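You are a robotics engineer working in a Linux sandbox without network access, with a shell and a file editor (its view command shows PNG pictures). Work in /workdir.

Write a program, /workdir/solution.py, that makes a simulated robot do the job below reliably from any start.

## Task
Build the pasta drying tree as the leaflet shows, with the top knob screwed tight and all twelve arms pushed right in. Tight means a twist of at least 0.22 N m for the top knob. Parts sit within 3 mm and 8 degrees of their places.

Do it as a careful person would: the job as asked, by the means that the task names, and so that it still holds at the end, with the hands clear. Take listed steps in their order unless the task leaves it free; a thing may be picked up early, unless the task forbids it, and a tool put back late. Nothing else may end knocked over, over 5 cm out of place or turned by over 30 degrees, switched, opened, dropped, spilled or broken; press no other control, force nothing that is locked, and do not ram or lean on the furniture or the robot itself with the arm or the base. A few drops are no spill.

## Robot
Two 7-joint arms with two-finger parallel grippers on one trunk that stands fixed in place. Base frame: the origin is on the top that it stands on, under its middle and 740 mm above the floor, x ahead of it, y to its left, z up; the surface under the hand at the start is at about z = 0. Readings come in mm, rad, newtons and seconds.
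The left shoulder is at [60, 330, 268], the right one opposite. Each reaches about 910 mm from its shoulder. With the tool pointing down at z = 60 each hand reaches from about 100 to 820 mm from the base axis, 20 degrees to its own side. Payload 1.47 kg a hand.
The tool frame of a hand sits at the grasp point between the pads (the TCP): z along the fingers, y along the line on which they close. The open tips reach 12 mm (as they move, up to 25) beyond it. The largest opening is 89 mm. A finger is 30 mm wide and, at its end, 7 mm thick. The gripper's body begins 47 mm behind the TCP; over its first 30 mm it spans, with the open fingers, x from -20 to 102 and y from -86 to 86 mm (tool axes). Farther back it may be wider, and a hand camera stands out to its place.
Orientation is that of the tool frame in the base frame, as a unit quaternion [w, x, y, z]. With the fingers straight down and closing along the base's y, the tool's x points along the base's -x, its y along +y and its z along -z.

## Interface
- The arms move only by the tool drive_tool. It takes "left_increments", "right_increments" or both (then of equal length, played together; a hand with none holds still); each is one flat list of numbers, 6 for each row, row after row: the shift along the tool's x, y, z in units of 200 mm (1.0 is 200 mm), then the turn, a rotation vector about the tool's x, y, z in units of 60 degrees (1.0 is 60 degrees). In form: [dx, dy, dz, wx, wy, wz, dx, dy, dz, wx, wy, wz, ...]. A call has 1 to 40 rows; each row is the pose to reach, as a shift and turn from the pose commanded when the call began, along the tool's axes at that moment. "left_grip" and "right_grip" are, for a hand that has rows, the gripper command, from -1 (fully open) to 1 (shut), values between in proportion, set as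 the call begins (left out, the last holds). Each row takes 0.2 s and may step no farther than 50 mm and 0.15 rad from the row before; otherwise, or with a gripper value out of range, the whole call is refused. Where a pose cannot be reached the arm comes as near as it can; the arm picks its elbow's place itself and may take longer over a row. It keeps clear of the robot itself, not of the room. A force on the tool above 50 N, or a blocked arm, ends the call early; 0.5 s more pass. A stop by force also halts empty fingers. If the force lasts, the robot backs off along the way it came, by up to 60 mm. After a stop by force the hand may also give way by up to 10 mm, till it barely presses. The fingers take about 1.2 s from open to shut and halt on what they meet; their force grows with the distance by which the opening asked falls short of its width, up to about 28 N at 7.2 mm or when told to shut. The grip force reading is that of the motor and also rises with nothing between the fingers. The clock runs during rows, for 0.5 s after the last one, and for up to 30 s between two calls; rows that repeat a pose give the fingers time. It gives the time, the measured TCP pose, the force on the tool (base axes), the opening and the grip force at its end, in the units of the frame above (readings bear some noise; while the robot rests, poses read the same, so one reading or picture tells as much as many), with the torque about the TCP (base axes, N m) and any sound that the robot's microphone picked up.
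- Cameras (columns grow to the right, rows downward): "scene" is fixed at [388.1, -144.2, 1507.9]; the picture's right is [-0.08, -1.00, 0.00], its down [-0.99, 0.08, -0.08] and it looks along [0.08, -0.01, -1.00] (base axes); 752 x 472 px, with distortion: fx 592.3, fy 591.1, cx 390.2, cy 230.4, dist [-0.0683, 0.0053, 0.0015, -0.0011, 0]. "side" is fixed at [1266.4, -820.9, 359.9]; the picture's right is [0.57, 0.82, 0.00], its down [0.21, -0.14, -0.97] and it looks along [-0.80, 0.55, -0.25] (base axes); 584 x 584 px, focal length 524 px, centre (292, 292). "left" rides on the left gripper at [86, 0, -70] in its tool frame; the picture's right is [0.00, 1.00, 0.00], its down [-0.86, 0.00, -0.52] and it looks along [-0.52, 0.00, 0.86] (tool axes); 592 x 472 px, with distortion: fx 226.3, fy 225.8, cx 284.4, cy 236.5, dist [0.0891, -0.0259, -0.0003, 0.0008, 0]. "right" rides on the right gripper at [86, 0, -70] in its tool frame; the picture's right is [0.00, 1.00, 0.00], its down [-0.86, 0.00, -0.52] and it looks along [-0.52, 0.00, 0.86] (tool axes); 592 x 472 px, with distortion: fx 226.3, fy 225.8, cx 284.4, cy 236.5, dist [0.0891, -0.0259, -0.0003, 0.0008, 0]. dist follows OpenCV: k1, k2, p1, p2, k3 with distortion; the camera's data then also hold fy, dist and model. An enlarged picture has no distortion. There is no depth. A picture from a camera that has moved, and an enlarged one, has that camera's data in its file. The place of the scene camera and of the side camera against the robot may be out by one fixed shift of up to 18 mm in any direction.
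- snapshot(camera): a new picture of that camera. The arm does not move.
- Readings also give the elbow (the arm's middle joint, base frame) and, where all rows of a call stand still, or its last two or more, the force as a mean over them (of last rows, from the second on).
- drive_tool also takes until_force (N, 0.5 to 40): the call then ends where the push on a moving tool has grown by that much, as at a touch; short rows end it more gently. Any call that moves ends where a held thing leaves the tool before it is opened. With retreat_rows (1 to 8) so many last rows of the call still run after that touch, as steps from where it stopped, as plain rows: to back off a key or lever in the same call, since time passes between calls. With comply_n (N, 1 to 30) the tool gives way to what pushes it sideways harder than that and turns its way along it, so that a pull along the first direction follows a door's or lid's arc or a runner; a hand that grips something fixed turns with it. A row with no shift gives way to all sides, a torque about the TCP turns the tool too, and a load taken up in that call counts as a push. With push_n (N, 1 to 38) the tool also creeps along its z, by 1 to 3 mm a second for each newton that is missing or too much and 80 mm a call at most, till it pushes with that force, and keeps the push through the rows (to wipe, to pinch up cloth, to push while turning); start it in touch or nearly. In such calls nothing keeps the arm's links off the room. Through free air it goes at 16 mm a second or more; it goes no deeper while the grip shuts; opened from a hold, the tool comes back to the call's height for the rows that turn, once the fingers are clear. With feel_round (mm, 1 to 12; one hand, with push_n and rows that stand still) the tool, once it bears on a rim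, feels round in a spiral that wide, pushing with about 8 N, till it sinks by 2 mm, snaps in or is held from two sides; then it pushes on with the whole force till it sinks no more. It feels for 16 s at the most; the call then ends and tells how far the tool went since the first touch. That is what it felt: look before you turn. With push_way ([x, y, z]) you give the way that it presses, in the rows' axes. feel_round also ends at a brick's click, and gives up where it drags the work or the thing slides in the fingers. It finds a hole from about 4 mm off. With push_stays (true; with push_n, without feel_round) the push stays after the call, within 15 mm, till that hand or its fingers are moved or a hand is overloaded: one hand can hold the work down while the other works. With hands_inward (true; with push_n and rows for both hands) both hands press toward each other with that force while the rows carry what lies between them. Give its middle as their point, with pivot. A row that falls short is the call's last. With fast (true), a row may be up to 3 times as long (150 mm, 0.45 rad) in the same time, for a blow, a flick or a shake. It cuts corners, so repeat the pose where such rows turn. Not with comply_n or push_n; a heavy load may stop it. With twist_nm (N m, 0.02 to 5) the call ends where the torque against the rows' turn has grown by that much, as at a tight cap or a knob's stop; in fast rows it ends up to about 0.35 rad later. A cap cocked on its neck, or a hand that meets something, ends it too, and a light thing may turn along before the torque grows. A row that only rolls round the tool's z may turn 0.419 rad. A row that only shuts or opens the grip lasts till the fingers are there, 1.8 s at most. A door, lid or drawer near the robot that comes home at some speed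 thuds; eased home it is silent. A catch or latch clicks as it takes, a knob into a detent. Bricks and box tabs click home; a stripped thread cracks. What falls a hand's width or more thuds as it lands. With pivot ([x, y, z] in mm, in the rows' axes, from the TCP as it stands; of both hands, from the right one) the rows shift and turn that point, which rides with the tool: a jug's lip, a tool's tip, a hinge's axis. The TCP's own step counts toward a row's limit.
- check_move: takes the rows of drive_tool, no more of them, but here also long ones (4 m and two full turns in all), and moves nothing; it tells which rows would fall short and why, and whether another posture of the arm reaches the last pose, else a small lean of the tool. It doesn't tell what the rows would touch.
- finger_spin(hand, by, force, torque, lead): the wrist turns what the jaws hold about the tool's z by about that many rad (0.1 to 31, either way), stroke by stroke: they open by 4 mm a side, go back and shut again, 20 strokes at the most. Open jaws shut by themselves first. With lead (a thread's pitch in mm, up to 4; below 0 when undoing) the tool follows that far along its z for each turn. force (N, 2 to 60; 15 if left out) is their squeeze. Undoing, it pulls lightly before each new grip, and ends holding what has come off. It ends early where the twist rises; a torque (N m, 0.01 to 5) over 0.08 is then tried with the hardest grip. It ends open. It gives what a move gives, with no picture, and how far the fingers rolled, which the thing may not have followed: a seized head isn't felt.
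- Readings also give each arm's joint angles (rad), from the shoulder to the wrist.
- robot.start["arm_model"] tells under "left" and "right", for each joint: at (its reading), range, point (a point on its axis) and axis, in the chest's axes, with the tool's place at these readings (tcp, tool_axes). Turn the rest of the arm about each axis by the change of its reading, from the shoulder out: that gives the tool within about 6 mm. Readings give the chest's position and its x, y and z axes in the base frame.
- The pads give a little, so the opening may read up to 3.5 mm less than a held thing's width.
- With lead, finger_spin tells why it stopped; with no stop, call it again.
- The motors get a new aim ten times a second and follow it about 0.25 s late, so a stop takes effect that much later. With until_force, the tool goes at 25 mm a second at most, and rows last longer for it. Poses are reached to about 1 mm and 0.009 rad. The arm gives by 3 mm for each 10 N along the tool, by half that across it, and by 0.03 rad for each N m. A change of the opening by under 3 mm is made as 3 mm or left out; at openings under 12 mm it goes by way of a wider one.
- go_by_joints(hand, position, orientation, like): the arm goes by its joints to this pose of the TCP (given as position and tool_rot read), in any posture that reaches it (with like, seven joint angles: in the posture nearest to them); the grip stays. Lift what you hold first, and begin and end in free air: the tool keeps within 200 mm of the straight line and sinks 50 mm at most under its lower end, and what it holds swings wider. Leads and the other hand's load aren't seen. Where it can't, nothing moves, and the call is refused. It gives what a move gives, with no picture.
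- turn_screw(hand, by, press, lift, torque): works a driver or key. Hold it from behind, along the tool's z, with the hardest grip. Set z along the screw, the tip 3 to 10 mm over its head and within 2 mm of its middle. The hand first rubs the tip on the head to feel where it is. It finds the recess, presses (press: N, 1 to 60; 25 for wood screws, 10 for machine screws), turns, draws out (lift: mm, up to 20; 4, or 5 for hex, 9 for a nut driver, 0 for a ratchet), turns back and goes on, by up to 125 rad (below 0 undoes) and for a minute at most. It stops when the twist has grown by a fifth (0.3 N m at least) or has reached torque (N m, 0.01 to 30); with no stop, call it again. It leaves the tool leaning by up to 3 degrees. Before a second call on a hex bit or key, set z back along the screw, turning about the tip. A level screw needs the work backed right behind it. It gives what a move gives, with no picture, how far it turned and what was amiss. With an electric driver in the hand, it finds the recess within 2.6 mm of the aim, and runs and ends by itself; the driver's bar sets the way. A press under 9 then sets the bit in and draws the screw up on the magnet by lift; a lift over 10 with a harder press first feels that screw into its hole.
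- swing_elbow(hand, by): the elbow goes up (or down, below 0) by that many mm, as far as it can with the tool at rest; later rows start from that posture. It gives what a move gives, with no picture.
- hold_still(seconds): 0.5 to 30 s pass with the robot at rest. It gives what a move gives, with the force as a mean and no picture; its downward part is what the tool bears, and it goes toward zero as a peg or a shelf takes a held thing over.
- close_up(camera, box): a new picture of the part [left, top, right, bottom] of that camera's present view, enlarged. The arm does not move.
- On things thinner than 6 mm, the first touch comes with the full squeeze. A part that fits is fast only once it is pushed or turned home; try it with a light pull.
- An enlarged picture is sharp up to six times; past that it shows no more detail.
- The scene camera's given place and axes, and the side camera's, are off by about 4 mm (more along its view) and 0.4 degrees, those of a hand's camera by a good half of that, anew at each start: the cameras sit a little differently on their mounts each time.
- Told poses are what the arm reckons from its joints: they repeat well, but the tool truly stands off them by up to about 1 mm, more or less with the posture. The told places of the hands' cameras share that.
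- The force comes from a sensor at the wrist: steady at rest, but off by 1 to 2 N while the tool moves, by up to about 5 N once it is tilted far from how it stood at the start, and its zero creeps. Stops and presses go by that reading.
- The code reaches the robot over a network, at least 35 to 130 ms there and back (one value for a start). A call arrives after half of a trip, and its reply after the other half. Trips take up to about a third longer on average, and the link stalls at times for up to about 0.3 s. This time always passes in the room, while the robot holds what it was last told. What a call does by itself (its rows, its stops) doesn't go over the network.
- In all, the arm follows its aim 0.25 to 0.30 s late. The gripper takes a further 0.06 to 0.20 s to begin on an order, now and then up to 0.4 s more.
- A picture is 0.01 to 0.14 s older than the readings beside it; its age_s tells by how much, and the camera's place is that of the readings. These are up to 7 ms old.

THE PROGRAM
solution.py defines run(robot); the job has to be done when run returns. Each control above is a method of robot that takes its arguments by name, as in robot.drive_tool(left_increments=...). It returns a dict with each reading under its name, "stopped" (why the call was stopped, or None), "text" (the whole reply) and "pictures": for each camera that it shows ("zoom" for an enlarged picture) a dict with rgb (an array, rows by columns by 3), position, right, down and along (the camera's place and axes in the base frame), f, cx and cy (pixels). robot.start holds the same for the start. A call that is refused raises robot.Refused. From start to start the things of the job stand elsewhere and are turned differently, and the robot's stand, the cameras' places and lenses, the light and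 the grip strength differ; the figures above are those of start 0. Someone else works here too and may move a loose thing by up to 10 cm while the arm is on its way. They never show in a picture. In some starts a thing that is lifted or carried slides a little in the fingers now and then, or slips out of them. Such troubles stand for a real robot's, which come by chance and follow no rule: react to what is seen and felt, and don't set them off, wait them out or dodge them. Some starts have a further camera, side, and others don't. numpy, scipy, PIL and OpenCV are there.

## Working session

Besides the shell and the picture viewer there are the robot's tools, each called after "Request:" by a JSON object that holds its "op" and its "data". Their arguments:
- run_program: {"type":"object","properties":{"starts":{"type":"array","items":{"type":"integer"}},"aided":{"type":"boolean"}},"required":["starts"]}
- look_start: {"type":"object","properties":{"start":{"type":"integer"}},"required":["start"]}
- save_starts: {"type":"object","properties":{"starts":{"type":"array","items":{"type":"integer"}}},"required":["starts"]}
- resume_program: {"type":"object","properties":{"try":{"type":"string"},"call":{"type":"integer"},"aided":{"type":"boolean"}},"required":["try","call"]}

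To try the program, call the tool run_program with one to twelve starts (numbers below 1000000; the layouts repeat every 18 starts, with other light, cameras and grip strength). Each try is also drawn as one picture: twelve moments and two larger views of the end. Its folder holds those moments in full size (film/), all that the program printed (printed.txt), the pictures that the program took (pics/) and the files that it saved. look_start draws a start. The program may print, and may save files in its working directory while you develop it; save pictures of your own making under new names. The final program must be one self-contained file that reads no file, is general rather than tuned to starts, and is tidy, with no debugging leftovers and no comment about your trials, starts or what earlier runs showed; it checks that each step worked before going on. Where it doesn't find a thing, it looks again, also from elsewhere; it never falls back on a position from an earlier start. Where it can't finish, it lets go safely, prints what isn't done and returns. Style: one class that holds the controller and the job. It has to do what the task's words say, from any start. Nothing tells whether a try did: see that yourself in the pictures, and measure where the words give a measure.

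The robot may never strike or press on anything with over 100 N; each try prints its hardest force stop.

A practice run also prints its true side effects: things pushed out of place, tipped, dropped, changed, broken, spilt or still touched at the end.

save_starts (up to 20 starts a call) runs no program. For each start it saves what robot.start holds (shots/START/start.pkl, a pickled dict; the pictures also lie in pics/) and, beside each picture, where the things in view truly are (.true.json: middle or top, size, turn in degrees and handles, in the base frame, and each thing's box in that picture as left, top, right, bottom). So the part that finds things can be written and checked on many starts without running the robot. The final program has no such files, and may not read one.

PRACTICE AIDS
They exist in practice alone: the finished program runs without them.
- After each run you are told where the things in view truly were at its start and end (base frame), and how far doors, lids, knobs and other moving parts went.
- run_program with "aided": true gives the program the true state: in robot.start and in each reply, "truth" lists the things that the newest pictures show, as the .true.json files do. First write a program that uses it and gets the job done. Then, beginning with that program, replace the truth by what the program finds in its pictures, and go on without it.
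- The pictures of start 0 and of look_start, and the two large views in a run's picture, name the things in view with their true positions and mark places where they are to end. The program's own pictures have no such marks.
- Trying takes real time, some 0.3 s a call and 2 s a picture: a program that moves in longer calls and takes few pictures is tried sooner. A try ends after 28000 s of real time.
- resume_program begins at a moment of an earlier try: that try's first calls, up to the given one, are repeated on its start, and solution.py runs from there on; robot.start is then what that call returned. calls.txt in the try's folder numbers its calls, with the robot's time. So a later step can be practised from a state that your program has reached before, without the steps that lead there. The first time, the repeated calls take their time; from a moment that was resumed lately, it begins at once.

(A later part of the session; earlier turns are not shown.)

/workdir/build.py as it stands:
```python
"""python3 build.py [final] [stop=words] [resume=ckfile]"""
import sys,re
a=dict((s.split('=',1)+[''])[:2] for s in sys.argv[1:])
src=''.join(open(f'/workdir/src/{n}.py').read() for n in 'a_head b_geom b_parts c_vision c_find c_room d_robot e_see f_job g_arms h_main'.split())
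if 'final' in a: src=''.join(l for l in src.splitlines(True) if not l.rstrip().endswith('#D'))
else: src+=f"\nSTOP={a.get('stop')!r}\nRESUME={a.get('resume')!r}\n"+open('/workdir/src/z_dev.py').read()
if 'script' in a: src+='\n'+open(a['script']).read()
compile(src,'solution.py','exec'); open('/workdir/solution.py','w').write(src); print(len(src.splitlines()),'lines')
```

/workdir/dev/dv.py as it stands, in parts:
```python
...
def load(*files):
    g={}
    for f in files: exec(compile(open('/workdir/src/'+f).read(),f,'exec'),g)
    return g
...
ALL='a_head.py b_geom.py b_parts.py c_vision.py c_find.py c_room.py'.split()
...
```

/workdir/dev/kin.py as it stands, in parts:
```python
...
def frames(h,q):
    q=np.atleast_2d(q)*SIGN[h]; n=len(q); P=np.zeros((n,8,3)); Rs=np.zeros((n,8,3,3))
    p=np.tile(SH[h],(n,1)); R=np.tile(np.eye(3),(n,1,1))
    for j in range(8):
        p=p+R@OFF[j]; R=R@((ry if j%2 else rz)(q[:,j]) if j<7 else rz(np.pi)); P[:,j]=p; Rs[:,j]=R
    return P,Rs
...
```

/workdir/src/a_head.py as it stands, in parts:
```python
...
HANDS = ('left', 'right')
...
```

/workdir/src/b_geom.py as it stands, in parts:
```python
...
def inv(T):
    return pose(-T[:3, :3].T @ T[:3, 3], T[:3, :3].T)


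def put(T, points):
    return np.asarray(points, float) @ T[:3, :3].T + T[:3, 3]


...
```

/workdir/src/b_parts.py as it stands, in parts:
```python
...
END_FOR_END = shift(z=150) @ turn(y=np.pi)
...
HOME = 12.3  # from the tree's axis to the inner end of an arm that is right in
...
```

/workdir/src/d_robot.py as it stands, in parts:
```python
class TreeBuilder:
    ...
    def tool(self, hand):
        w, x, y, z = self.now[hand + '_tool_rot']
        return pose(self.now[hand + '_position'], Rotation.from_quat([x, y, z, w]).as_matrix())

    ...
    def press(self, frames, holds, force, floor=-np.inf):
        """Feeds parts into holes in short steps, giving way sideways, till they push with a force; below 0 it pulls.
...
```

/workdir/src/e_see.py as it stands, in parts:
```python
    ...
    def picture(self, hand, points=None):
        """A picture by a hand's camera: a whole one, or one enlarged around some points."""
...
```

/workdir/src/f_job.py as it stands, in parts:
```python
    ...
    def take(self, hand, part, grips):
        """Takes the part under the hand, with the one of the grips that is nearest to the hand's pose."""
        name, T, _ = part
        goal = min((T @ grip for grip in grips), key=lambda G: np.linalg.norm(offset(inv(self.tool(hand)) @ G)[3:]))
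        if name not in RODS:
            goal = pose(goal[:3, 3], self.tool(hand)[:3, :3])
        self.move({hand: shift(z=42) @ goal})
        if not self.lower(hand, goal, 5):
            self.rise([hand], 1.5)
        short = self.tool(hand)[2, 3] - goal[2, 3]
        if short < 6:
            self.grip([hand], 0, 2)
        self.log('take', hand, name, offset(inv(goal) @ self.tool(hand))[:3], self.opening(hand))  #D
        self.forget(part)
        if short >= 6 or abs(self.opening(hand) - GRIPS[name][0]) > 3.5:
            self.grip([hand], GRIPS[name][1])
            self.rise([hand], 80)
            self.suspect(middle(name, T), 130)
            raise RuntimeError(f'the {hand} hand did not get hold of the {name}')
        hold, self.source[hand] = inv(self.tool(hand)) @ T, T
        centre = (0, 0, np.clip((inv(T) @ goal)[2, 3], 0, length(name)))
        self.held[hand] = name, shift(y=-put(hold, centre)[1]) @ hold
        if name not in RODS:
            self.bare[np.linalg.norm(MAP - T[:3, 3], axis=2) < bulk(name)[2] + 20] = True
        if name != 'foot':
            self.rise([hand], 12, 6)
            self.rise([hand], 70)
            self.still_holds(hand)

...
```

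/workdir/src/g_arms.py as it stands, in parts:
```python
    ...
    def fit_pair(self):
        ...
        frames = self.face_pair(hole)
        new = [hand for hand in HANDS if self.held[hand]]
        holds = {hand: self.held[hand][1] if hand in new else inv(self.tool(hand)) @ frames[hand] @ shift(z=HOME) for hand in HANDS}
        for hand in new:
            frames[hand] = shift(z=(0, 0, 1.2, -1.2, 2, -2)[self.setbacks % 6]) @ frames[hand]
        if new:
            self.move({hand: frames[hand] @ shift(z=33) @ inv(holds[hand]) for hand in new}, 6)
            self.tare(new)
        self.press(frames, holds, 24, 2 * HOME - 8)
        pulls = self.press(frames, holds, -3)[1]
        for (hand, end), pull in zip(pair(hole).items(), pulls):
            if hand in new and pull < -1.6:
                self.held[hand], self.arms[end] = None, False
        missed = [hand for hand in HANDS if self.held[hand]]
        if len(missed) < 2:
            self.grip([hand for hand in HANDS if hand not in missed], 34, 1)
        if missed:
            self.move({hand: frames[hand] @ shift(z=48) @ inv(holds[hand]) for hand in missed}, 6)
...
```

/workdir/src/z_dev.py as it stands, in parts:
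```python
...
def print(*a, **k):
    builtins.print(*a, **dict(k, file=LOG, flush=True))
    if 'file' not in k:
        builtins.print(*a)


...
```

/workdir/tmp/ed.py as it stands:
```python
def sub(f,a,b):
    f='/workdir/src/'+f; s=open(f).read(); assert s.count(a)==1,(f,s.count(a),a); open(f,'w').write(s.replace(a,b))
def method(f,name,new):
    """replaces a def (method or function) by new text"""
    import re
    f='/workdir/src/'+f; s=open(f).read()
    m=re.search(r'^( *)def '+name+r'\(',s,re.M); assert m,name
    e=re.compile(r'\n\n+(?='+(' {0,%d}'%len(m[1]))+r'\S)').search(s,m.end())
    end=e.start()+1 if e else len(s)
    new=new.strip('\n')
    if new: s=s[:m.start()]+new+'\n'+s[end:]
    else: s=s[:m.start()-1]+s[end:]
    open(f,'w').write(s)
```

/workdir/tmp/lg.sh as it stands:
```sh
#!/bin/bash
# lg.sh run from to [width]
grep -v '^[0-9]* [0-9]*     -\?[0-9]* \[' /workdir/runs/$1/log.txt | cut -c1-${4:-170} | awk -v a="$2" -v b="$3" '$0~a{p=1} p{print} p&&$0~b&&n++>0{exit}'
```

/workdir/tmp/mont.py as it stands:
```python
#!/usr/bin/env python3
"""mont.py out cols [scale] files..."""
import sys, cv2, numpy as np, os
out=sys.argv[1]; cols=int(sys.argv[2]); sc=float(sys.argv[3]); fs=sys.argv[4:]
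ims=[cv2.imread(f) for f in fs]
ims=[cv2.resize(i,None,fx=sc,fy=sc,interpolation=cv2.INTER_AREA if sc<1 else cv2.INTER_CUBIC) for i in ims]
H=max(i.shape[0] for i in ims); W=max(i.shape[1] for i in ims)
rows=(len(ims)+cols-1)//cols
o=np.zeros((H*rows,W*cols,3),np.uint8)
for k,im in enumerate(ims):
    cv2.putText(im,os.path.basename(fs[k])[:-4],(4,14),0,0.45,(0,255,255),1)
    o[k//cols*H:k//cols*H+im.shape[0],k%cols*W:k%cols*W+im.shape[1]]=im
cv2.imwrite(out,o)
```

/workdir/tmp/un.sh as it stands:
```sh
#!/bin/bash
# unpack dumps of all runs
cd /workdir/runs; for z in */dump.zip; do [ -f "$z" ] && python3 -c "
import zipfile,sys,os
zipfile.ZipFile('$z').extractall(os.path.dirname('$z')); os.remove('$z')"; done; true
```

```bash
cd /workdir; tmp/un.sh; cut -c1-220 runs/021_start40/log.txt | head -120; ls runs/021_start40/*.jpg | head -40 | xargs -n1 basename | tr '\n' ' '
```

```text
343 556 == push in 12 arms cpu 1 real 0
343 556 ease [50.  50.  50.   5.2  3.1  2.2  1.7  1.4  4.3  2.9  4.7 50.  50.  50.  50. ]
343 556 pair 9 -114 2.77
343 556 fetch_arm left left [190.12  77.44  22.  ] [3.8, 3.8, 2.8]
350 566 measure arm [188.5   77.05  22.  ] [114.72   0.  ] [0.98, 0.55] (1.0, 21.4, -0.1) True
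352 571   ! drive_tool stopped in row 13 (left hand): the force on the tool changed by as much as was asked
354 574 take left arm [ 1.35 -0.41 -2.92] 12.2
356 576 fetch_arm right right [ 592.94 -473.11   22.  ] [1.9, 2.2, 2.5, 2.8]
361 582 measure arm [ 592.71 -475.09   22.  ] [138.38   0.  ] [0.98, 0.55] (0.98, 21.6, 0.2) True
364 589 take right arm [ 0.09 -0.35 -1.1 ] 12.2
366 592   ! drive_tool stopped in row 3 (right hand): the held thing left the tool
Could not push in 12 arms: the arm is not in the right hand as it should be
366 592 == push in 12 arms cpu 2 real 39
366 592 pair 9 -114 2.77
366 592 fetch_arm right right [ 616.99 -445.88   22.  ] [1.2, 1.5, 1.9]
369 594 measure arm [ 617.06 -447.19   22.  ] [138.26   0.  ] [0.97, 0.53] (0.98, 21.6, -0.4) True
372 601 take right arm [ 0.   -0.28 -1.04] 12.2
374 603 face 9 0.0 2.36
385 622   hold left arm [ 0.16  0.11 -0.05] [-0.12  0.02 -0.  ] [0.71] [2.95 0.21 2.49] [-0.06  4.32  0.  ] [0.62]
385 622   locate left [ 0.39 -1.15 -0.1 ] [-0.05  0.3  -0.27] [0.97 0.71]
386 622   hold right arm [-0.09  0.16  0.02] [-0.14 -0.01  0.  ] [0.74] [2.79 0.14 1.86] [-0.1   2.03  0.  ] [0.72]
386 622   locate right [-0.09 -0.49 -0.16] [ 0.    0.18 -0.7 ] [0.95 0.77]
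387 629   ! drive_tool left hand out of reach, approached as far as the arm can: row 32 (row 32: the arm is stretched; short by 4.0 mm and 0.105 rad)
388 630     24 [ 6.4  4.  32.4  0.8  0.3 33.7] [ 0.8 -6.8 -0.6  0.3 -0.3  0.2] [0. 0. 0. 0. 0. 0.]
389 631   ! drive_tool left hand out of reach, approached as far as the arm can: row 1 (row 1: the arm is stretched; short by 2.0 mm and 0.07 rad)
389 631     24 [ 6.5  3.7 32.6  0.5  1.2 32.3] [ 0.8 -6.4 -0.7  0.2 -0.2  0.2] [ 0.3  0.8 -0.3  0.2  0.3  0.2]
390 632   ! drive_tool left hand out of reach, approached as far as the arm can: row 1 (row 1: the arm is stretched; short by 2.0 mm and 0.052 rad)
390 632     24 [ 7.2  3.5 32.  -0.2 -0.5 32.2] [ 1.  -6.1 -0.5 -0.3  0.3 -0.4] [ 0.3  1.2  0.2 -0.1  0.   0.4]
391 633   ! drive_tool left hand out of reach, approached as far as the arm can: row 1 (row 1: the arm is stretched; short by 3.0 mm and 0.052 rad)
391 633     24 [ 7.4  3.3 31.7  0.1 -0.8 30.4] [ 1.2 -5.8 -0.6 -0.4 -0.3  0.2] [ 0.5  1.8 -0.  -0.1 -0.3  0.7]
392 634   ! drive_tool left hand out of reach, approached as far as the arm can: row 1 (row 1: the arm is stretched; short by 3.0 mm and 0.052 rad)
392 634     24 [ 8.4  2.7 32.3 -0.2  0.1 30.4] [ 1.1 -5.4 -0.4  0.2 -0.2  0.2] [ 0.8  2.3 -0.2 -0.   0.   0.4]
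393 635   ! drive_tool left hand out of reach, approached as far as the arm can: row 1 (row 1: the arm is stretched; short by 3.0 mm and 0.052 rad)
393 635     24 [ 7.5  2.3 32.2 -0.2  0.2 29.6] [ 1.  -5.1 -0.6  0.2  0.4 -0.2] [ 1.1  3.4  0.3 -0.3 -0.1  1.3]
394 636   ! drive_tool left hand out of reach, approached as far as the arm can: row 1 (row 1: the arm is stretched; short by 3.0 mm and 0.052 rad)
394 636     24 [ 7.6  1.6 32.7 -0.6  0.1 28.7] [ 1.  -4.8 -0.7  0.1  0.1  0.2] [ 0.1  2.8  0.7 -1.5  0.4  2.8]
395 637   ! drive_tool left hand out of reach, approached as far as the arm can: row 1 (row 1: the arm is stretched; short by 4.0 mm and 0.052 rad)
395 637     24 [ 7.4  1.1 33.6 -0.   0.5 27.7] [ 1.1 -4.2 -0.6  0.1 -0.   0.2] [ 0.2  3.1  2.3 -1.5  0.1  4.9]
396 638   ! drive_tool left hand out of reach, approached as far as the arm can: row 1 (row 1: the arm is stretched; short by 3.0 mm and 0.052 rad)
396 638     24 [ 7.2  0.5 33.7  0.   0.6 27.2] [ 1.1 -4.2 -0.6  0.1  0.1 -0.2] [-0.1  2.9  2.5 -1.6  1.   5.1]
397 639   ! drive_tool left hand out of reach, approached as far as the arm can: row 1 (row 1: the arm is stretched; short by 3.0 mm and 0.052 rad)
397 639     24 [ 7.2 -0.1 33.7  0.2  0.4 27.2] [ 1.1 -4.2 -0.6  0.1  0.1 -0.2] [ 0.1  2.8  2.5 -1.7  0.8  4.7]
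398 640   ! drive_tool left hand out of reach, approached as far as the arm can: row 1 (row 1: the arm is stretched; short by 3.0 mm and 0.052 rad)
398 640     24 [ 7.4 -0.7 33.9 -0.6 -0.3 25.3] [ 1.1 -4.1 -0.6 -0.   0.1  0.1] [-0.7  3.1  1.8 -2.5  0.3  4.4]
399 640   ! drive_tool left hand out of reach, approached as far as the arm can: row 1 (row 1: the arm is stretched; short by 4.0 mm and 0.052 rad)
399 640     24 [ 7.6 -1.3 33.7 -0.4 -0.4 25.1] [ 1.1 -4.1 -0.6 -0.  -0.1  0.1] [-0.4  3.2  1.5 -1.9  0.5  3.3]
400 641   ! drive_tool left hand out of reach, approached as far as the arm can: row 1 (row 1: the arm is stretched; short by 4.0 mm and 0.052 rad)
400 641     24 [ 7.5 -1.9 34.  -0.8 -0.1 23.5] [ 1.1 -4.1 -0.6 -0.   0.1  0.1] [-0.5  3.2  1.8 -2.6  0.5  3.9]
401 642   ! drive_tool left hand out of reach, approached as far as the arm can: row 1 (row 1: the arm is stretched; short by 5.0 mm and 0.035 rad)
401 642     24 [ 8.4 -3.  34.9 -0.6 -0.4 22.7] [ 1.3 -3.9 -0.3 -0.   0.3 -0.1] [-1.4  3.2  2.  -3.9  0.7  4.9]
402 643   ! drive_tool left hand out of reach, approached as far as the arm can: row 1 (row 1: the arm is stretched; short by 6.0 mm and 0.035 rad)
402 643     24 [ 8.9 -3.6 34.7 -0.5  0.  21.8] [ 1.3 -3.9 -0.5 -0.2  0.2 -0.1] [-1.2  3.7  2.1 -3.5  0.1  4.5]
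403 644   ! drive_tool left hand out of reach, approached as far as the arm can: row 1 (row 1: the arm is stretched; short by 6.0 mm and 0.035 rad)
403 644     24 [ 9.  -4.  34.6  0.4 -0.1 21.1] [ 1.1 -3.4 -0.5 -0.1  0.2  0. ] [-1.   3.6  1.7 -3.5 -0.1  4.5]
404 645   ! drive_tool left hand out of reach, approached as far as the arm can: row 1 (row 1: the arm is stretched; short by 6.0 mm and 0.035 rad)
404 645     24 [ 9.8 -5.2 34.1  0.  -0.1 20.3] [ 1.1 -3.4 -0.5 -0.1 -0.   0. ] [-0.2  4.   1.8 -2.6  0.1  3.7]
405 646   ! drive_tool left hand out of reach, approached as far as the arm can: row 1 (row 1: the arm is stretched; short by 7.0 mm and 0.035 rad)
405 646     24 [10.3 -6.1 34.6 -0.5 -0.3 19.1] [ 1.  -3.4 -0.4 -0.1  0.1 -0. ] [-0.6  4.5  1.9 -3.3  0.7  4.1]
406 646   ! drive_tool left hand out of reach, approached as far as the arm can: row 1 (row 1: the arm is stretched; short by 7.0 mm and 0.035 rad)
406 646     24 [ 12.2 -13.1  35.2   0.6   0.4  17.4] [ 0.1 -3.1  0.1  0.4 -0.5 -0.1] [-2.6 -2.  -0.6 -2.  -0.5  2. ]
407 647   ! drive_tool left hand out of reach, approached as far as the arm can: row 1 (row 1: the arm is stretched; short by 10.0 mm and 0.035 rad)
407 647     24 [ 12.8 -12.9  36.3   0.9   0.1  17. ] [-0.1 -3.   0.1 -0.1 -0.1  0.2] [-1.2 -1.4 -0.5 -1.9 -0.1  1.6]
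408 648   ! drive_tool left hand out of reach, approached as far as the arm can: row 1 (row 1: the arm is stretched; short by 10.0 mm and 0.035 rad)
408 648     24 [ 13.7 -12.8  36.9   1.1   0.3  17. ] [-0.1 -3.   0.1  0.1 -0.2  0.1] [-1.2 -1.5 -0.5 -1.9  0.   1.3]
409 649   ! drive_tool left hand out of reach, approached as far as the arm can: row 1 (row 1: the arm is stretched; short by 10.0 mm and 0.035 rad)
409 649     24 [ 14.7 -12.7  36.5   0.4   0.3  17.3] [-0.4 -3.1  0.2 -0.2 -0.4  0.2] [-1.  -2.4 -0.2 -1.1 -0.2  1.9]
410 650   ! drive_tool left hand out of reach, approached as far as the arm can: row 1 (row 1: the arm is stretched; short by 10.0 mm and 0.035 rad)
410 650     24 [ 14.4 -12.2  36.7   0.4  -0.4  16.3] [-0.3 -2.6 -0.1  0.  -0.2 -0.3] [-0.7 -3.2 -1.1 -1.1  0.5  0.9]
411 651   ! drive_tool left hand out of reach, approached as far as the arm can: row 1 (row 1: the arm is stretched; short by 9.0 mm and 0.017 rad)
411 651     24 [ 14.8 -11.7  37.6   0.2  -0.8  16.5] [-0.4 -2.4  0.1 -0.1 -0.1  0.2] [-1.  -4.1 -1.5 -0.9  0.3  0.7]
412 652   ! drive_tool left hand out of reach, approached as far as the arm can: row 1 (row 1: the arm is stretched; short by 10.0 mm and 0.017 rad)
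412 652     24 [ 14.5 -10.6  36.9  -0.3   0.4  16.2] [-0.4 -2.6  0.   0.  -0.  -0.4] [-0.6 -3.7 -1.3 -0.4  0.   0.5]
413 653   ! drive_tool left hand out of reach, approached as far as the arm can: row 1 (row 1: the arm is stretched; short by 9.0 mm and 0.017 rad)
413 653     24 [ 15.1 -10.1  37.9   0.1   0.4  16.2] [-0.4 -2.6  0.  -0.1 -0.1  0.2] [-0.5 -4.1 -1.6 -0.3  0.   0.3]
414 654   ! drive_tool left hand out of reach, approached as far as the arm can: row 1 (row 1: the arm is stretched; short by 9.0 mm and 0.017 rad)
414 654     24 [14.3 -9.  38.   0.5  0.  16.2] [-0.2 -2.5 -0.  -0.  -0.1  0.1] [-0.3 -3.9 -1.6 -0.5  0.4  0.3]
415 654   ! drive_tool left hand out of reach, approached as far as the arm can: row 1 (row 1: the arm is stretched; short by 9.0 mm and 0.017 rad)
415 654     24 [14.3 -8.1 38.3  0.1 -0.1 16.3] [-0.3 -2.3  0.2 -0.  -0.1  0.1] [-0.3 -4.  -1.5 -0.3  0.1  0.5]
416 655   ! drive_tool left hand out of reach, approached as far as the arm can: row 1 (row 1: the arm is stretched; short by 7.0 mm and 0.017 rad)
416 655     24 [13.7 -7.3 38.9  0.1  0.  16.3] [-0.5 -1.7 -0.1 -0.  -0.1  0.1] [-0.8 -4.5 -1.4 -0.3  0.1  0.3]
417 656   ! drive_tool left hand out of reach, approached as far as the arm can: row 1 (row 1: the arm is stretched; short by 8.0 mm and 0.017 rad)
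417 656     24 [13.3 -6.2 39.  -0.5  0.9 16.2] [-0.3 -1.8 -0.1  0.6  0.3 -0.3] [-0.6 -4.5 -1.6  0.1  0.2  0. ]
418 657   ! drive_tool left hand out of reach, approached as far as the arm can: row 1 (row 1: the arm is stretched; short by 8.0 mm and 0.017 rad)
418 657     24 [12.7 -5.1 39.6  0.1 -0.1 16.3] [-0.3 -1.8 -0.1 -0.  -0.1  0.1] [-0.4 -4.  -1.4 -0.2  0.1  0.4]
419 658   ! drive_tool left hand out of reach, approached as far as the arm can: row 1 (row 1: the arm is stretched; short by 6.0 mm and 0.017 rad)
419 658     24 [11.4 -4.1 40.2  0.2 -0.2 16.2] [ 0.1 -1.4  0.  -0.  -0.1  0.1] [-0.5 -4.2 -1.5  0.   0.   0.3]
420 659   ! drive_tool left hand out of reach, approached as far as the arm can: row 1 (row 1: the arm is stretched; short by 6.0 mm and 0.017 rad)
420 659     24 [11.4 -3.2 40.1  0.2 -0.1 16.2] [ 0.1 -1.4 -0.1 -0.  -0.1  0.1] [-0.3 -4.  -1.2 -0.   0.1  0.2]
421 660   ! drive_tool left hand out of reach, approached as far as the arm can: row 1 (row 1: the arm is stretched; short by 7.0 mm and 0.017 rad)
421 660     24 [10.7 -2.2 40.8  0.1 -0.1 16.3] [ 0.1 -1.4 -0.1 -0.  -0.1  0.1] [-0.4 -4.1 -1.4  0.   0.2  0.3]
422 661   ! drive_tool left hand out of reach, approached as far as the arm can: row 1 (row 1: the arm is stretched; short by 6.0 mm and 0.017 rad)
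422 661     24 [10.9 -1.5 41.9 -0.7 -0.3 16.1] [ 0.  -1.4 -0.   0.1  0.4 -0.4] [-0.7 -4.1 -1.8 -0.4  0.2  0.4]
423 662   ! drive_tool left hand out of reach, approached as far as the arm can: row 1 (row 1: the arm is stretched; short by 5.0 mm and 0.017 rad)
423 662     24 [ 9.6 -0.5 42.4  0.3 -0.5 16.1] [ 0.4 -0.9 -0.1 -0.1 -0.1  0.2] [-0.3 -4.3 -1.9 -0.6  0.2  0.5]
424 662   ! drive_tool left hand out of reach, approached as far as the arm can: row 1 (row 1: the arm is stretched; short by 6.0 mm and 0.017 rad)
424 662     24 [ 8.3  0.5 42.3  0.1 -0.5 16.2] [ 0.5 -1.  -0.3 -0.  -0.1  0.1] [-0.3 -3.1 -1.8 -0.6  0.2  0.4]
425 663   ! drive_tool left hand out of reach, approached as far as the arm can: row 1 (row 1: the arm is stretched; short by 4.0 mm and 0.017 rad)
425 663     24 [ 8.3  1.1 42.3  0.3  0.9 16.3] [ 0.5 -1.  -0.3 -0.  -0.1  0.1] [-0.3 -2.9 -1.7 -0.2  0.  -0. ]
426 664   ! drive_tool left hand out of reach, approached as far as the arm can: row 1 (row 1: the arm is stretched; short by 5.0 mm and 0.017 rad)
426 664     24 [ 8.   1.7 42.4  0.3 -0.6 16.3] [ 0.5 -1.1 -0.2 -0.  -0.1  0.1] [ 0.1 -1.6 -1.8 -0.5  0.   0.2]
427 665   ! drive_tool left hand out of reach, approached as far as the arm can: row 1 (row 1: the arm is stretched; short by 5.0 mm and 0.017 rad)
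427 665     24 [ 8.1  1.5 42.5 -0.  -0.4 16.2] [ 0.4 -0.7 -0.2 -0.2 -0.1 -0.4] [ 0.2 -1.2 -1.8 -0.5  0.   0.2]
428 666   ! drive_tool left hand out of reach, approached as far as the arm can: row 1 (row 1: the arm is stretched; short by 5.0 mm and 0.0 rad)
428 666     -3 [ 7.6  1.3 43.   0.4  1.1 15.9] [ 0.5 -0.7 -0.2  0.4 -0.   0.3] [ 0.3 -1.  -1.7 -0.5 -0.1  0.6]
429 668     -3 [ 5.6 -1.5 44.8 -0.1  0.2 18.7] [ 0.2 -0.5 -0.1 -0.  -0.1  0.1] [-0.2 -2.6 -1.8 -0.3  0.1  0.1]
430 669   ! drive_tool left hand out of reach, approached as far as the arm can: row 1 (row 1: the arm is stretched; short by 5.0 mm and 0.017 rad)
430 669     -3 [ 5.6 -1.  44.8 -0.5 -0.1 20. ] [ 0.2 -0.5 -0.1 -0.  -0.1  0.1] [-0.1 -2.4 -2.  -0.3  0.2  0.3]
431 671     -3 [ 3.4 -0.2 46.9  0.2 -0.4 22.4] [ 0.3 -0.2 -0.4 -0.2  0.1 -0.4] [-0.3 -2.8 -2.7 -0.   0.1  0.4]
432 672   ! drive_tool left hand out of reach, approached as far as the arm can: row 1 (row 1: the arm is stretched; short by 4.0 mm and 0.017 rad)
432 672     -3 [ 3.6  0.3 47.4  0.1  0.6 23.5] [ 0.3 -0.2 -0.6  0.4 -0.   0.3] [-0.3 -2.8 -2.7 -0.1  0.1  0.2]
433 673     -3 [ 2.6  1.  47.5 -0.  -0.5 25.7] [ 0.4 -0.3 -0.3 -0.  -0.  -0.3] [ 0.1 -1.2 -2.2 -0.   0.4  0.4]
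434 674     -3 [ 2.7  1.2 48.4 -0.1  0.3 27.7] [ 0.5 -0.2 -0.  -0.2 -0.1  0.1] [ 0.6  0.4 -2.8 -0.3  0.4  0.3]
435 675   ! drive_tool left hand out of reach, approached as far as the arm can: row 1 (row 1: the arm is stretched; short by 3.0 mm and 0.0 rad)
435 675     -3 [ 2.6  1.2 48.6 -0.2 -0.8 29.9] [ 0.5 -0.1 -0.1 -0.2 -0.1  0.1] [ 0.6  0.7 -2.5 -0.1  0.1  0.5]
436 676     -3 [ 2.4  1.  49.1 -0.2  1.6 31.6] [ 0.7 -0.2  0.   0.4  0.5 -0.3] [ 0.6  1.8 -2.7 -0.2  0.3  0.3]
437 677   ! drive_tool left hand out of reach, approached as far as the arm can: row 1 (row 1: the arm is stretched; short by 3.0 mm and 0.017 rad)
437 677     -3 [ 2.6  0.6 49.1 -0.8 -0.9 33.6] [ 0.7 -0.3 -0.1 -0.2 -0.1  0.1] [ 0.6  1.5 -2.6 -0.1  0.1  0.8]
438 679   ! drive_tool heard: thud
440 681   ! drive_tool left hand out of reach, approached as far as the arm can: row 1 (row 1: the arm is stretched; short by 13.0 mm and 0.035 rad)
Could not push in 12 arms: an arm did not go into its hole
fit0350_2.jpg fit0361_3.jpg fit0369_4.jpg fit0385_5.jpg fit0385_6.jpg fit0386_7.jpg fit0386_8.jpg fit0450_9.jpg fit0451_0.jpg fit0451_1.jpg fit0513_2.jpg fit0514_3.jpg fit0555_4.jpg fit0556_5.jpg fit0595_6.jpg fit0596_7.jpg fit0637_8.jpg fit0638_9.jpg 
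```

View /workdir/runs/021_start40/film.png

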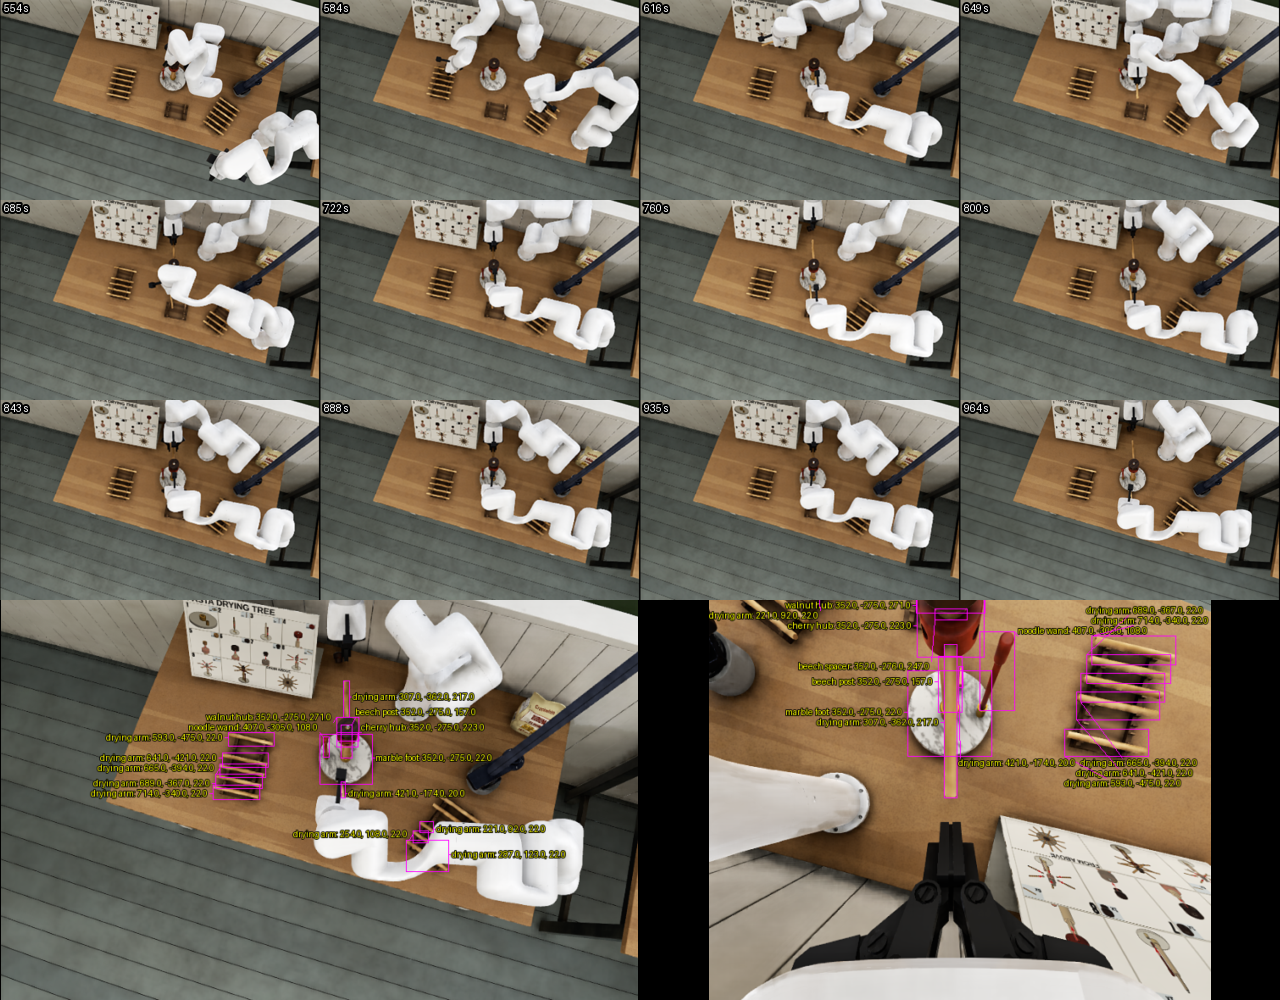

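```bash
cd /workdir/runs/021_start40; python3 ../../tmp/mont.py /workdir/tmp/m.jpg 2 0.9 fit0385_5.jpg fit0385_6.jpg fit0386_7.jpg fit0386_8.jpg; ../../tmp/lg.sh 021_start40 'did not go into' 'not right in' 200 | head -30
```

```text
Could not push in 12 arms: an arm did not go into its hole
440 681 == push in 12 arms cpu 3 real 277
440 681 pair 9 -115 2.8
440 681 face 9 0.0 2.04
450 695   locate left [ 1.79  4.68 -0.52] [-0.07 -0.04 -2.38] [0.8  0.36]
451 695   hold right arm [-0.08 -0.17  0.03] [ 0.09 -0.01  0.  ] [0.82] [ 0.4  -0.17  0.43] [ 0.11 -0.54  0.  ] [0.83]
451 695   locate right [ 1.92  4.85 -0.13] [ 0.06 -0.03 -2.98] [0.97 0.   0.82]
505 760 pressed [-2.36 16.95] 14.59 [0.36 4.07]
Could not push in 12 arms: two arms are not right in
505 760 == push in 12 arms cpu 3 real 418
505 760 pair 9 -117 2.97
505 760 face 9 0.0 1.84
513 774   locate left [-0.36 -0.01 -0.38] [ 0.22  0.02 -1.41] [0.83 0.44 0.  ]
514 774   locate right [-0.46  0.4  -0.37] [ 0.03  0.2  -0.12] [0.78 0.   0.75]
550 817 pressed [5.18 7.76] 12.94 [0.14 0.4 ]
Could not push in 12 arms: two arms are not right in
```

View /workdir/tmp/m.jpg

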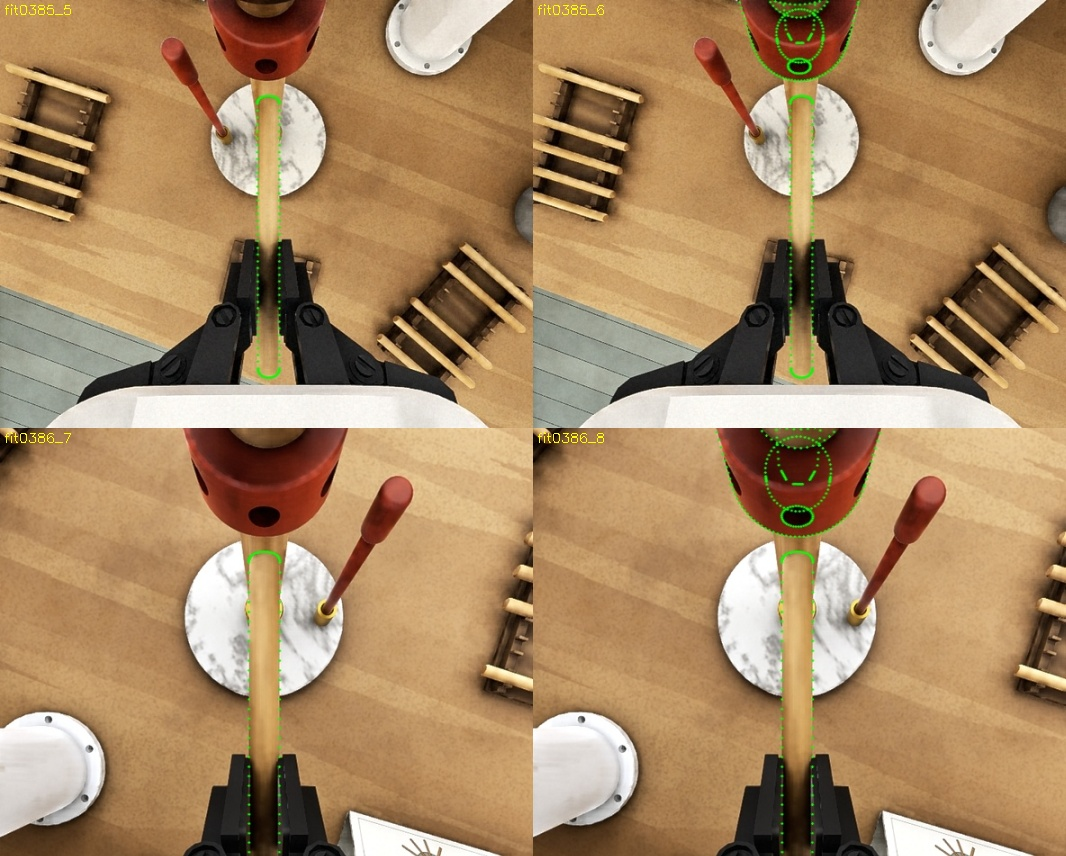

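```bash
cd /workdir/runs; for d in 017_* 018* 019* 020* 021*; do echo $d $(stat -c '%y' $d/solution.py $d/film.png $d/log.txt 2>/dev/null | cut -c12-19 | tr '\n' ' ') $(tail -1 $d/log.txt | cut -c1-60); done; grep -h "left the tool\|thud" 01[4-9]*/log.txt 021*/log.txt | cut -c1-120; grep -c "take " 017*/log.txt; grep -h " hold " 017*/log.txt | cut -c1-150 | awk '{k=$4 $5; if (k!=l) print; l=k}'
```

```text
017_start36 06:17:34 00:00:00 06:40:38 765 1043 end cpu 174 real 1383
017_start37 06:17:53 00:00:00 06:27:38 376 554 end cpu 48 real 583
017_start39 06:17:33 00:00:00 06:20:25 95 147 end cpu 21 real 170
017_start40 06:17:33 00:00:00 06:28:52 343 556 end cpu 67 real 679
017_start41 06:17:45 00:00:00 06:21:11 112 159 end cpu 32 real 204
017_start42 06:17:43 00:00:00 06:20:36 96 145 end cpu 23 real 171
017_start43 06:17:45 00:00:00 06:26:01 266 362 end cpu 33 real 494
017_start44 06:17:44 00:00:00 06:24:38 274 347 end cpu 45 real 411
017_start46 06:17:34 00:00:00 06:26:50 294 447 end cpu 65 real 555
018_start40 07:17:56 00:00:00 07:26:08 293 566 end cpu 1 real 10
019_start43 07:27:54 00:00:00 07:32:30 178 298 end cpu 1 real 12
020_start40 07:39:36 00:00:00 07:39:37
021_start40 07:42:14 00:00:00 07:54:02 676 964 end cpu 5 real 706
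122 163   ! drive_tool heard: thud
442 621   ! go_by_joints stopped (right hand): the held thing left the tool
109 154   ! drive_tool stops so far: 7, the hardest at 175 N | stopped in row 2 (left hand): the held thing left the too
366 592   ! drive_tool stopped in row 3 (right hand): the held thing left the tool
438 679   ! drive_tool heard: thud
017_start36/log.txt:7
017_start37/log.txt:7
017_start39/log.txt:3
017_start40/log.txt:6
017_start41/log.txt:2
017_start42/log.txt:2
017_start43/log.txt:7
017_start44/log.txt:3
017_start46/log.txt:6
64 93   hold right post [ 0.13  0.15 -0.11] [-0.08  0.04  0.23] [0.33] [1.67 0.22 1.22] [-0.21  1.51 -7.12] [0.85]
90 128   hold right wand [-0.03  0.34 -0.02] [-0.19 -0.   -0.  ] [0.42] [-3.59  0.52 -0.32] [-0.41 -5.16  0.  ] [0.92]
135 181   hold right cherry [ 0.35  0.1  -0.36] [ 0.13  0.   -0.01] [0.79] [ 0.46  0.11 -0.46] [ 0.16 -0.04  0.8 ] [0.78]
155 214   hold left spacer [ 0.34  0.01 -0.94] [ 0.07 -0.16 -0.  ] [0.95] [ 0.41  0.03 -0.96] [ 0.08 -0.51 -0.  ] [0.95]
177 248   hold right spacer [ 0.6   0.14 -0.43] [-0.02 -0.02 -0.  ] [0.99] [ 0.98  0.15 -0.76] [-0.02 -0.1  -0.  ] [0.99]
197 279   hold right walnut [ 0.12  0.08 -0.21] [ 0.01  0.09 -0.05] [0.71] [ 0.13  0.1  -0.31] [-0.01  0.39  0.03] [0.7]
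243 377   hold right knob [-0.09  0.17 -0.15] [-0.06  0.01 -0.  ] [0.65] [ 3.68  0.17 -6.  ] [-0.05  0.02 -0.  ] [0.88]
72 121   hold right spacer [ 0.27  0.17 -0.49] [ 0.01  0.01 -0.  ] [0.93] [ 0.54  0.19 -0.78] [ 0.03 -0.17 -0.  ] [0.88]
119 197   hold right post [-0.32 -0.23 -0.08] [ 0.18 -0.01 -0.45] [0.87] [-0.97 -0.39  1.44] [ 0.21  0.5  -1.54] [0.97]
147 239   hold right wand [-0.05 -0.07  0.09] [ 0.04 -0.02  0.  ] [0.86] [ 1.2  -0.05  2.09] [ 0.13 -1.43  0.  ] [0.98]
330 468   hold right cherry [-0.04  0.07 -0.33] [0.07 0.12 0.03] [0.78] [-0.06  0.12 -0.53] [0.14 0.63 0.11] [0.81]
350 505   hold right spacer [ 0.42  0.04 -0.68] [ 0.   -0.03 -0.  ] [0.95] [ 1.25  0.09 -1.48] [ 0.    0.17 -0.  ] [0.99]
369 538   hold right walnut [ 0.59  0.1  -0.9 ] [ 0.    0.11 -0.27] [0.68] [ 0.72  0.1  -1.11] [ 0.01  0.44 -0.93] [0.71]
37 57   hold right post [0.66 0.17 0.03] [-0.09  0.04 -0.74] [0.78] [ 1.44  0.13 -0.81] [-0.11 -0.56 -1.13] [0.84]
62 92   hold right wand [0.1  0.   0.15] [-0. -0.  0.] [0.98] [1.46 0.03 2.2 ] [-0.   -1.56  0.  ] [1.]
82 122   hold right cherry [ 0.13  0.05 -0.21] [-0.02  0.06  1.09] [0.67] [ 0.18  0.05 -0.34] [-0.01  0.25  6.01] [0.73]
121 191   hold left post [-0.07 -0.03  0.02] [ 0.17 -0.01 -1.48] [0.91] [-0.07  0.02 -0.02] [ 0.23 -0.01 -1.88] [0.9]
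151 238   hold right wand [ 0.15 -0.15  0.1 ] [0.13 0.01 0.  ] [0.9] [ 1.25 -0.13  1.68] [ 0.21 -1.25  0.  ] [0.98]
204 306   hold right cherry [ 0.07  0.09 -0.31] [ 0.03  0.06 -2.11] [0.71] [ 0.06  0.09 -0.39] [ 0.05  0.25 -2.14] [0.72]
234 353   hold right spacer [ 0.33  0.11 -0.29] [-0.01 -0.03 -0.  ] [0.99] [ 0.65  0.13 -0.5 ] [ 0.01 -0.35 -0.  ] [0.98]
253 384   hold right walnut [ 0.49  0.16 -0.27] [ 0.01  0.05 -0.61] [0.72] [ 0.98  0.16 -0.69] [ 0.03  0.33 -0.95] [0.81]
280 429   hold right knob [-0.11  0.06  0.04] [-0.01  0.01  0.  ] [0.28] [-6.33 -0.31  0.22] [ 0.03 -2.3   0.  ] [0.51]
83 120   hold right post [ 0.12  0.19 -0.01] [-0.2  -0.   -1.58] [0.86] [ 0.56  0.26 -0.99] [-0.18 -0.36 -1.65] [0.87]
91 136   hold right wand [0.19 0.02 0.24] [-0.02  0.    0.  ] [0.82] [1.6  0.01 2.04] [-0.02 -1.62  0.  ] [0.9]
54 78   hold right post [-0.04  0.05 -0.01] [ 0.09 -0.03 -0.91] [0.72] [-1.04  0.12  0.28] [ 0.15  1.11 -0.61] [0.69]
81 116   hold right wand [0.11 0.06 0.12] [-0.04  0.    0.  ] [0.94] [1.3  0.14 2.58] [-0.07 -1.42  0.  ] [0.98]
Could not fit the cherry: the right hand did not get hold of the cherry
117 171   hold right cherry [ 0.39  0.08 -0.22] [-0.04  0.12  1.46] [0.6] [ 0.44  0.08 -0.57] [0.   0.75 3.29] [0.68]
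141 211   hold right spacer [ 0.56  0.11 -0.58] [-0.03 -0.03 -0.  ] [1.] [ 1.07  0.1  -1.02] [-0.05 -0.16 -0.  ] [0.99]
159 239   hold right walnut [ 0.14  0.16 -0.12] [-0.08  0.11  1.26] [0.72] [ 0.14  0.12 -0.36] [-0.11  0.66  6.4 ] [0.76]
192 288   hold right knob [ 0.07  0.05 -0.17] [-0.01  0.02 -0.  ] [0.63] [ 2.44  0.03 -3.95] [ 0.02  0.25 -0.  ] [0.78]
67 91   hold right post [0.13 0.09 0.05] [-0.06  0.03 -1.01] [0.89] [-0.18  0.08  0.64] [-0.05  0.33 -1.3 ] [0.89]
91 126   hold right wand [-0.03 -0.03  0.09] [ 0.01 -0.02  0.  ] [0.88] [1.21 0.02 2.3 ] [ 0.02 -1.43  0.  ] [0.98]
225 284   hold right cherry [-0.17  0.07 -0.24] [0.08 0.04 0.06] [0.78] [ 0.16  0.03 -0.12] [ 0.09 -0.61  0.2 ] [0.76]
97 160   hold right post [ 1.06 -0.02 -0.3 ] [-0.01  0.24 -0.62] [0.74] [ 0.03 -0.03 -0.43] [-0.01  1.26 -1.55] [0.96]
123 199   hold right wand [-0.05 -0.02  0.13] [ 0.04 -0.02  0.  ] [0.94] [1.34 0.01 2.85] [-0.05 -1.79  0.  ] [1.]
142 228   hold right cherry [-0.11 -0.03 -0.4 ] [-0.   -0.01  0.82] [0.73] [-0.54  0.09 -0.49] [0.08 0.68 1.26] [0.73]
163 266   hold right spacer [ 0.19  0.08 -0.39] [-0.01  0.01 -0.  ] [0.97] [ 0.37  0.07 -0.58] [-0.    0.08 -0.  ] [0.97]
182 297   hold right walnut [ 0.34  0.05 -0.16] [ 0.05  0.12 -0.19] [0.8] [ 0.37  0.05 -0.33] [ 0.08  0.53 -0.21] [0.8]
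212 356   hold right knob [ 0.21  0.09 -0.02] [-0.01  0.03 -0.  ] [0.51] [ 3.88  0.02 -5.57] [ 0.01  0.25 -0.  ] [0.87]
```

```bash
cd /workdir/runs; awk '$1>=452 && $1<=506' 021_start40/log.txt | cut -c1-150 | awk 'NR<=26'; grep -n -B6 -A3 "left the tool" 017_start36/log.txt | cut -c1-170
```

```text
457 704     24 [ 0.  -0.  12.3 -0.5 -0.1 33.2] [0.  0.  0.  0.1 0.4 0. ] [-0.1  0.1  0.   0.   0.   0. ]
458 705     24 [ 0.  -0.  12.3  0.2  0.4 30.5] [ 0.   0.   0.   0.1 -0.   0.1] [ 0.1  0.2 -0.   0.2 -0.3 -0.1]
459 706     24 [ 0.  -0.  12.3  0.1  0.1 28.7] [ 0.   0.   0.   0.1 -0.   0.1] [-0.2  0.   0.   0.  -0.1 -0.6]
460 708     24 [ 0.  -0.  12.3 -0.  -0.  25.8] [ 0.  0.  0.  0. -0.  0.] [ 0.   0.   0.1 -0.1 -0.1  0. ]
461 709     24 [ 0.  -0.  12.3  0.4  0.4 23.5] [ 0.   0.   0.  -0.1 -0.   0.1] [-0.2  0.1  0.1  0.1 -0.7 -0. ]
462 710     24 [ 0.  -0.  12.3 -0.9  0.5 21.6] [ 0.   0.   0.  -0.   0.  -0.1] [ 0.1  0.1 -0.2  0.3 -0.5  0.1]
463 711     24 [ 0.  -0.  12.3  0.3  0.  19.8] [ 0.   0.   0.   0.1 -0.   0.1] [-0.2  0.2  0.1  0.2  0.4  0.1]
464 712     24 [-0.1 -0.  10.2  0.5  0.1 18.4] [ 0.   0.   0.   0.1 -0.   0.1] [0.  0.1 0.1 0.6 0.8 1.4]
465 714     24 [ 0.1 -0.1  9.2  0.3  0.2 16.7] [ 0.   0.   0.  -0.3 -0.1  0.1] [0.  0.  0.2 0.4 1.7 2.7]
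466 716     24 [ 0.1 -0.3  7.3  0.3 -0.2 16.6] [ 0.   0.   0.  -0.3 -0.1  0.1] [ 0.1  0.  -0.   0.3  1.5  2.7]
467 716     24 [ 0.1  0.8  5.1 -0.3 -0.1 15.3] [ 0.   0.   0.   0.1 -0.1  0.1] [-0.1  0.   0.   0.7  0.1  3.5]
468 718     24 [ 0.2 -0.2  3.1 -0.1 -0.  15.3] [ 0.   0.   0.  -0.1  0.2 -0.2] [ 0.3  0.1  0.1  0.2 -0.1  3.5]
469 719     24 [ 0.  -0.3  1.1 -0.1 -0.  15.2] [ 0.   0.   0.  -0.1  0.2 -0.2] [-0.  -0.1  0.1  0.3  0.1  3.6]
469 719     -3 [ 0.  -0.3  1.1 -0.1 -0.  15.2] [ 0.   0.   0.  -0.1  0.2 -0.2] [-0.  -0.1  0.1  0.3  0.1  3.6]
470 720     -3 [-0.2  0.5  3.2 -1.  -0.1 17.6] [ 0.   0.   0.   0.2  0.2 -0.2] [0.  0.  0.  0.3 0.3 0.8]
471 721     -3 [ 0.3  0.3  5.   0.4 -0.4 19.7] [ 0.   0.   0.  -0.2 -0.2  0.1] [-0.2  0.   0.1  0.3  0.7 -0.3]
472 722     -3 [ 0.2 -0.4  6.1  0.3 -0.5 21. ] [ 0.   0.   0.  -0.2 -0.2  0.1] [-0.3 -0.2  0.1  0.4  0.1 -0.2]
473 723     -3 [ 0.2  0.5  8.3 -0.5 -0.2 22. ] [0.  0.  0.  0.2 0.3 0.2] [ 0.1  0.1  0.   0.2 -1.2 -0.5]
474 724     -3 [-0.7 -0.  10.  -0.7  0.3 23.8] [0.  0.  0.  0.2 0.3 0.2] [-0.2  0.   0.1  0.2 -2.1 -0.5]
475 725     -3 [-0.2 -0.1 11.2  1.   0.6 25.1] [ 0.   0.   0.   0.1 -0.2 -0.4] [-0.3 -0.2  0.   0.1 -0.6 -0.5]
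476 726     -3 [-0.4 -0.2 13.2  0.2 -0.2 26.9] [ 0.   0.   0.  -0.  -0.2  0.1] [-0.1 -0.1  0.2  0.1 -0.7 -0.7]
477 727     -3 [ 0.6  0.1 15.2  0.   0.  27.5] [ 0.   0.   0.   0.1 -0.2  0.1] [-0.1  0.   0.   0.1 -0.6 -1.3]
478 728     -3 [ 0.4  0.1 16.9 -0.6 -0.2 28.7] [0.  0.  0.  0.  0.2 0.1] [-0.1  0.   0.   0.1 -1.3 -2.3]
479 729     -3 [-0.6 -0.1 18.  -0.6 -0.1 28.8] [ 0.   0.   0.  -0.1  0.2  0.1] [ 0.   0.3  0.1 -0.2 -1.3 -2.3]
483 736     40 [ 1.1  0.3 32.9  0.2 -0.6 32.5] [ 0.1 -0.3 -0.1 -0.2 -0.3 -0.1] [0. 0. 0. 0. 0. 0.]
484 737     40 [ 0.2  0.2 30.4  1.2 -1.  30.5] [ 0.1 -0.3 -0.1 -0.2 -0.3 -0.1] [-0.1  0.   0.2  0.  -0.1  0. ]
306-436 612     0.08 -1.39 322.0
307-437 613     0.09 -1.36 322.1
308-438 614     0.08 -1.34 322.2
309-Could not screw the knob tight: the knob is not in the right hand as it should be
310-441 619 == fit the knob cpu 65 real 946
311-441 619 glance [ 420. -220.    0.] right 0.18
312:442 621   ! go_by_joints stopped (right hand): the held thing left the tool
313-Could not fit the knob: the right arm met something
314-443 622 == fit the knob cpu 66 real 950
315-443 622 glance [ 430. -230.    0.] right 0.26
```

```bash
cd /workdir; python3 - <<'E'
import sys; sys.path.insert(0,'tmp')
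from ed import *
sub('f_job.py',"""        hold, self.source[hand] = inv(self.tool(hand)) @ T, T
""","""        if name == 'arm' and T[:3, 2] @ goal[:3, 0] > 0:
            T = T @ END_FOR_END
        hold, self.source[hand] = inv(self.tool(hand)) @ T, T
""")
sub('g_arms.py',"""        self.press(frames, holds, 24, 2 * HOME - 8)
""","""        self.press(frames, holds, 6, 2 * HOME - 8)
        self.press(frames, holds, 24, 2 * HOME - 8)
        for hand in HANDS:  #D
            self.picture(hand, put(frames[hand], [(x, y, z) for x in (-35, 35) for y in (-16, 16) for z in (-30, 60)]))  #D
""")
E
python3 - <<'E'
import sys; sys.path.insert(0,'/workdir/dev')
from dv import *
g=load(*ALL); print(g['ARM_GRIP'].round(2))
E
python3 build.py resume=/workdir/runs/017_start40/ck0343.pkl
```

```text
[[  0.     1.     0.     0.  ]
 [  0.5   -0.    -0.87  12.  ]
 [ -0.87   0.    -0.5  100.  ]
 [  0.     0.     0.     1.  ]]
1812 lines
```

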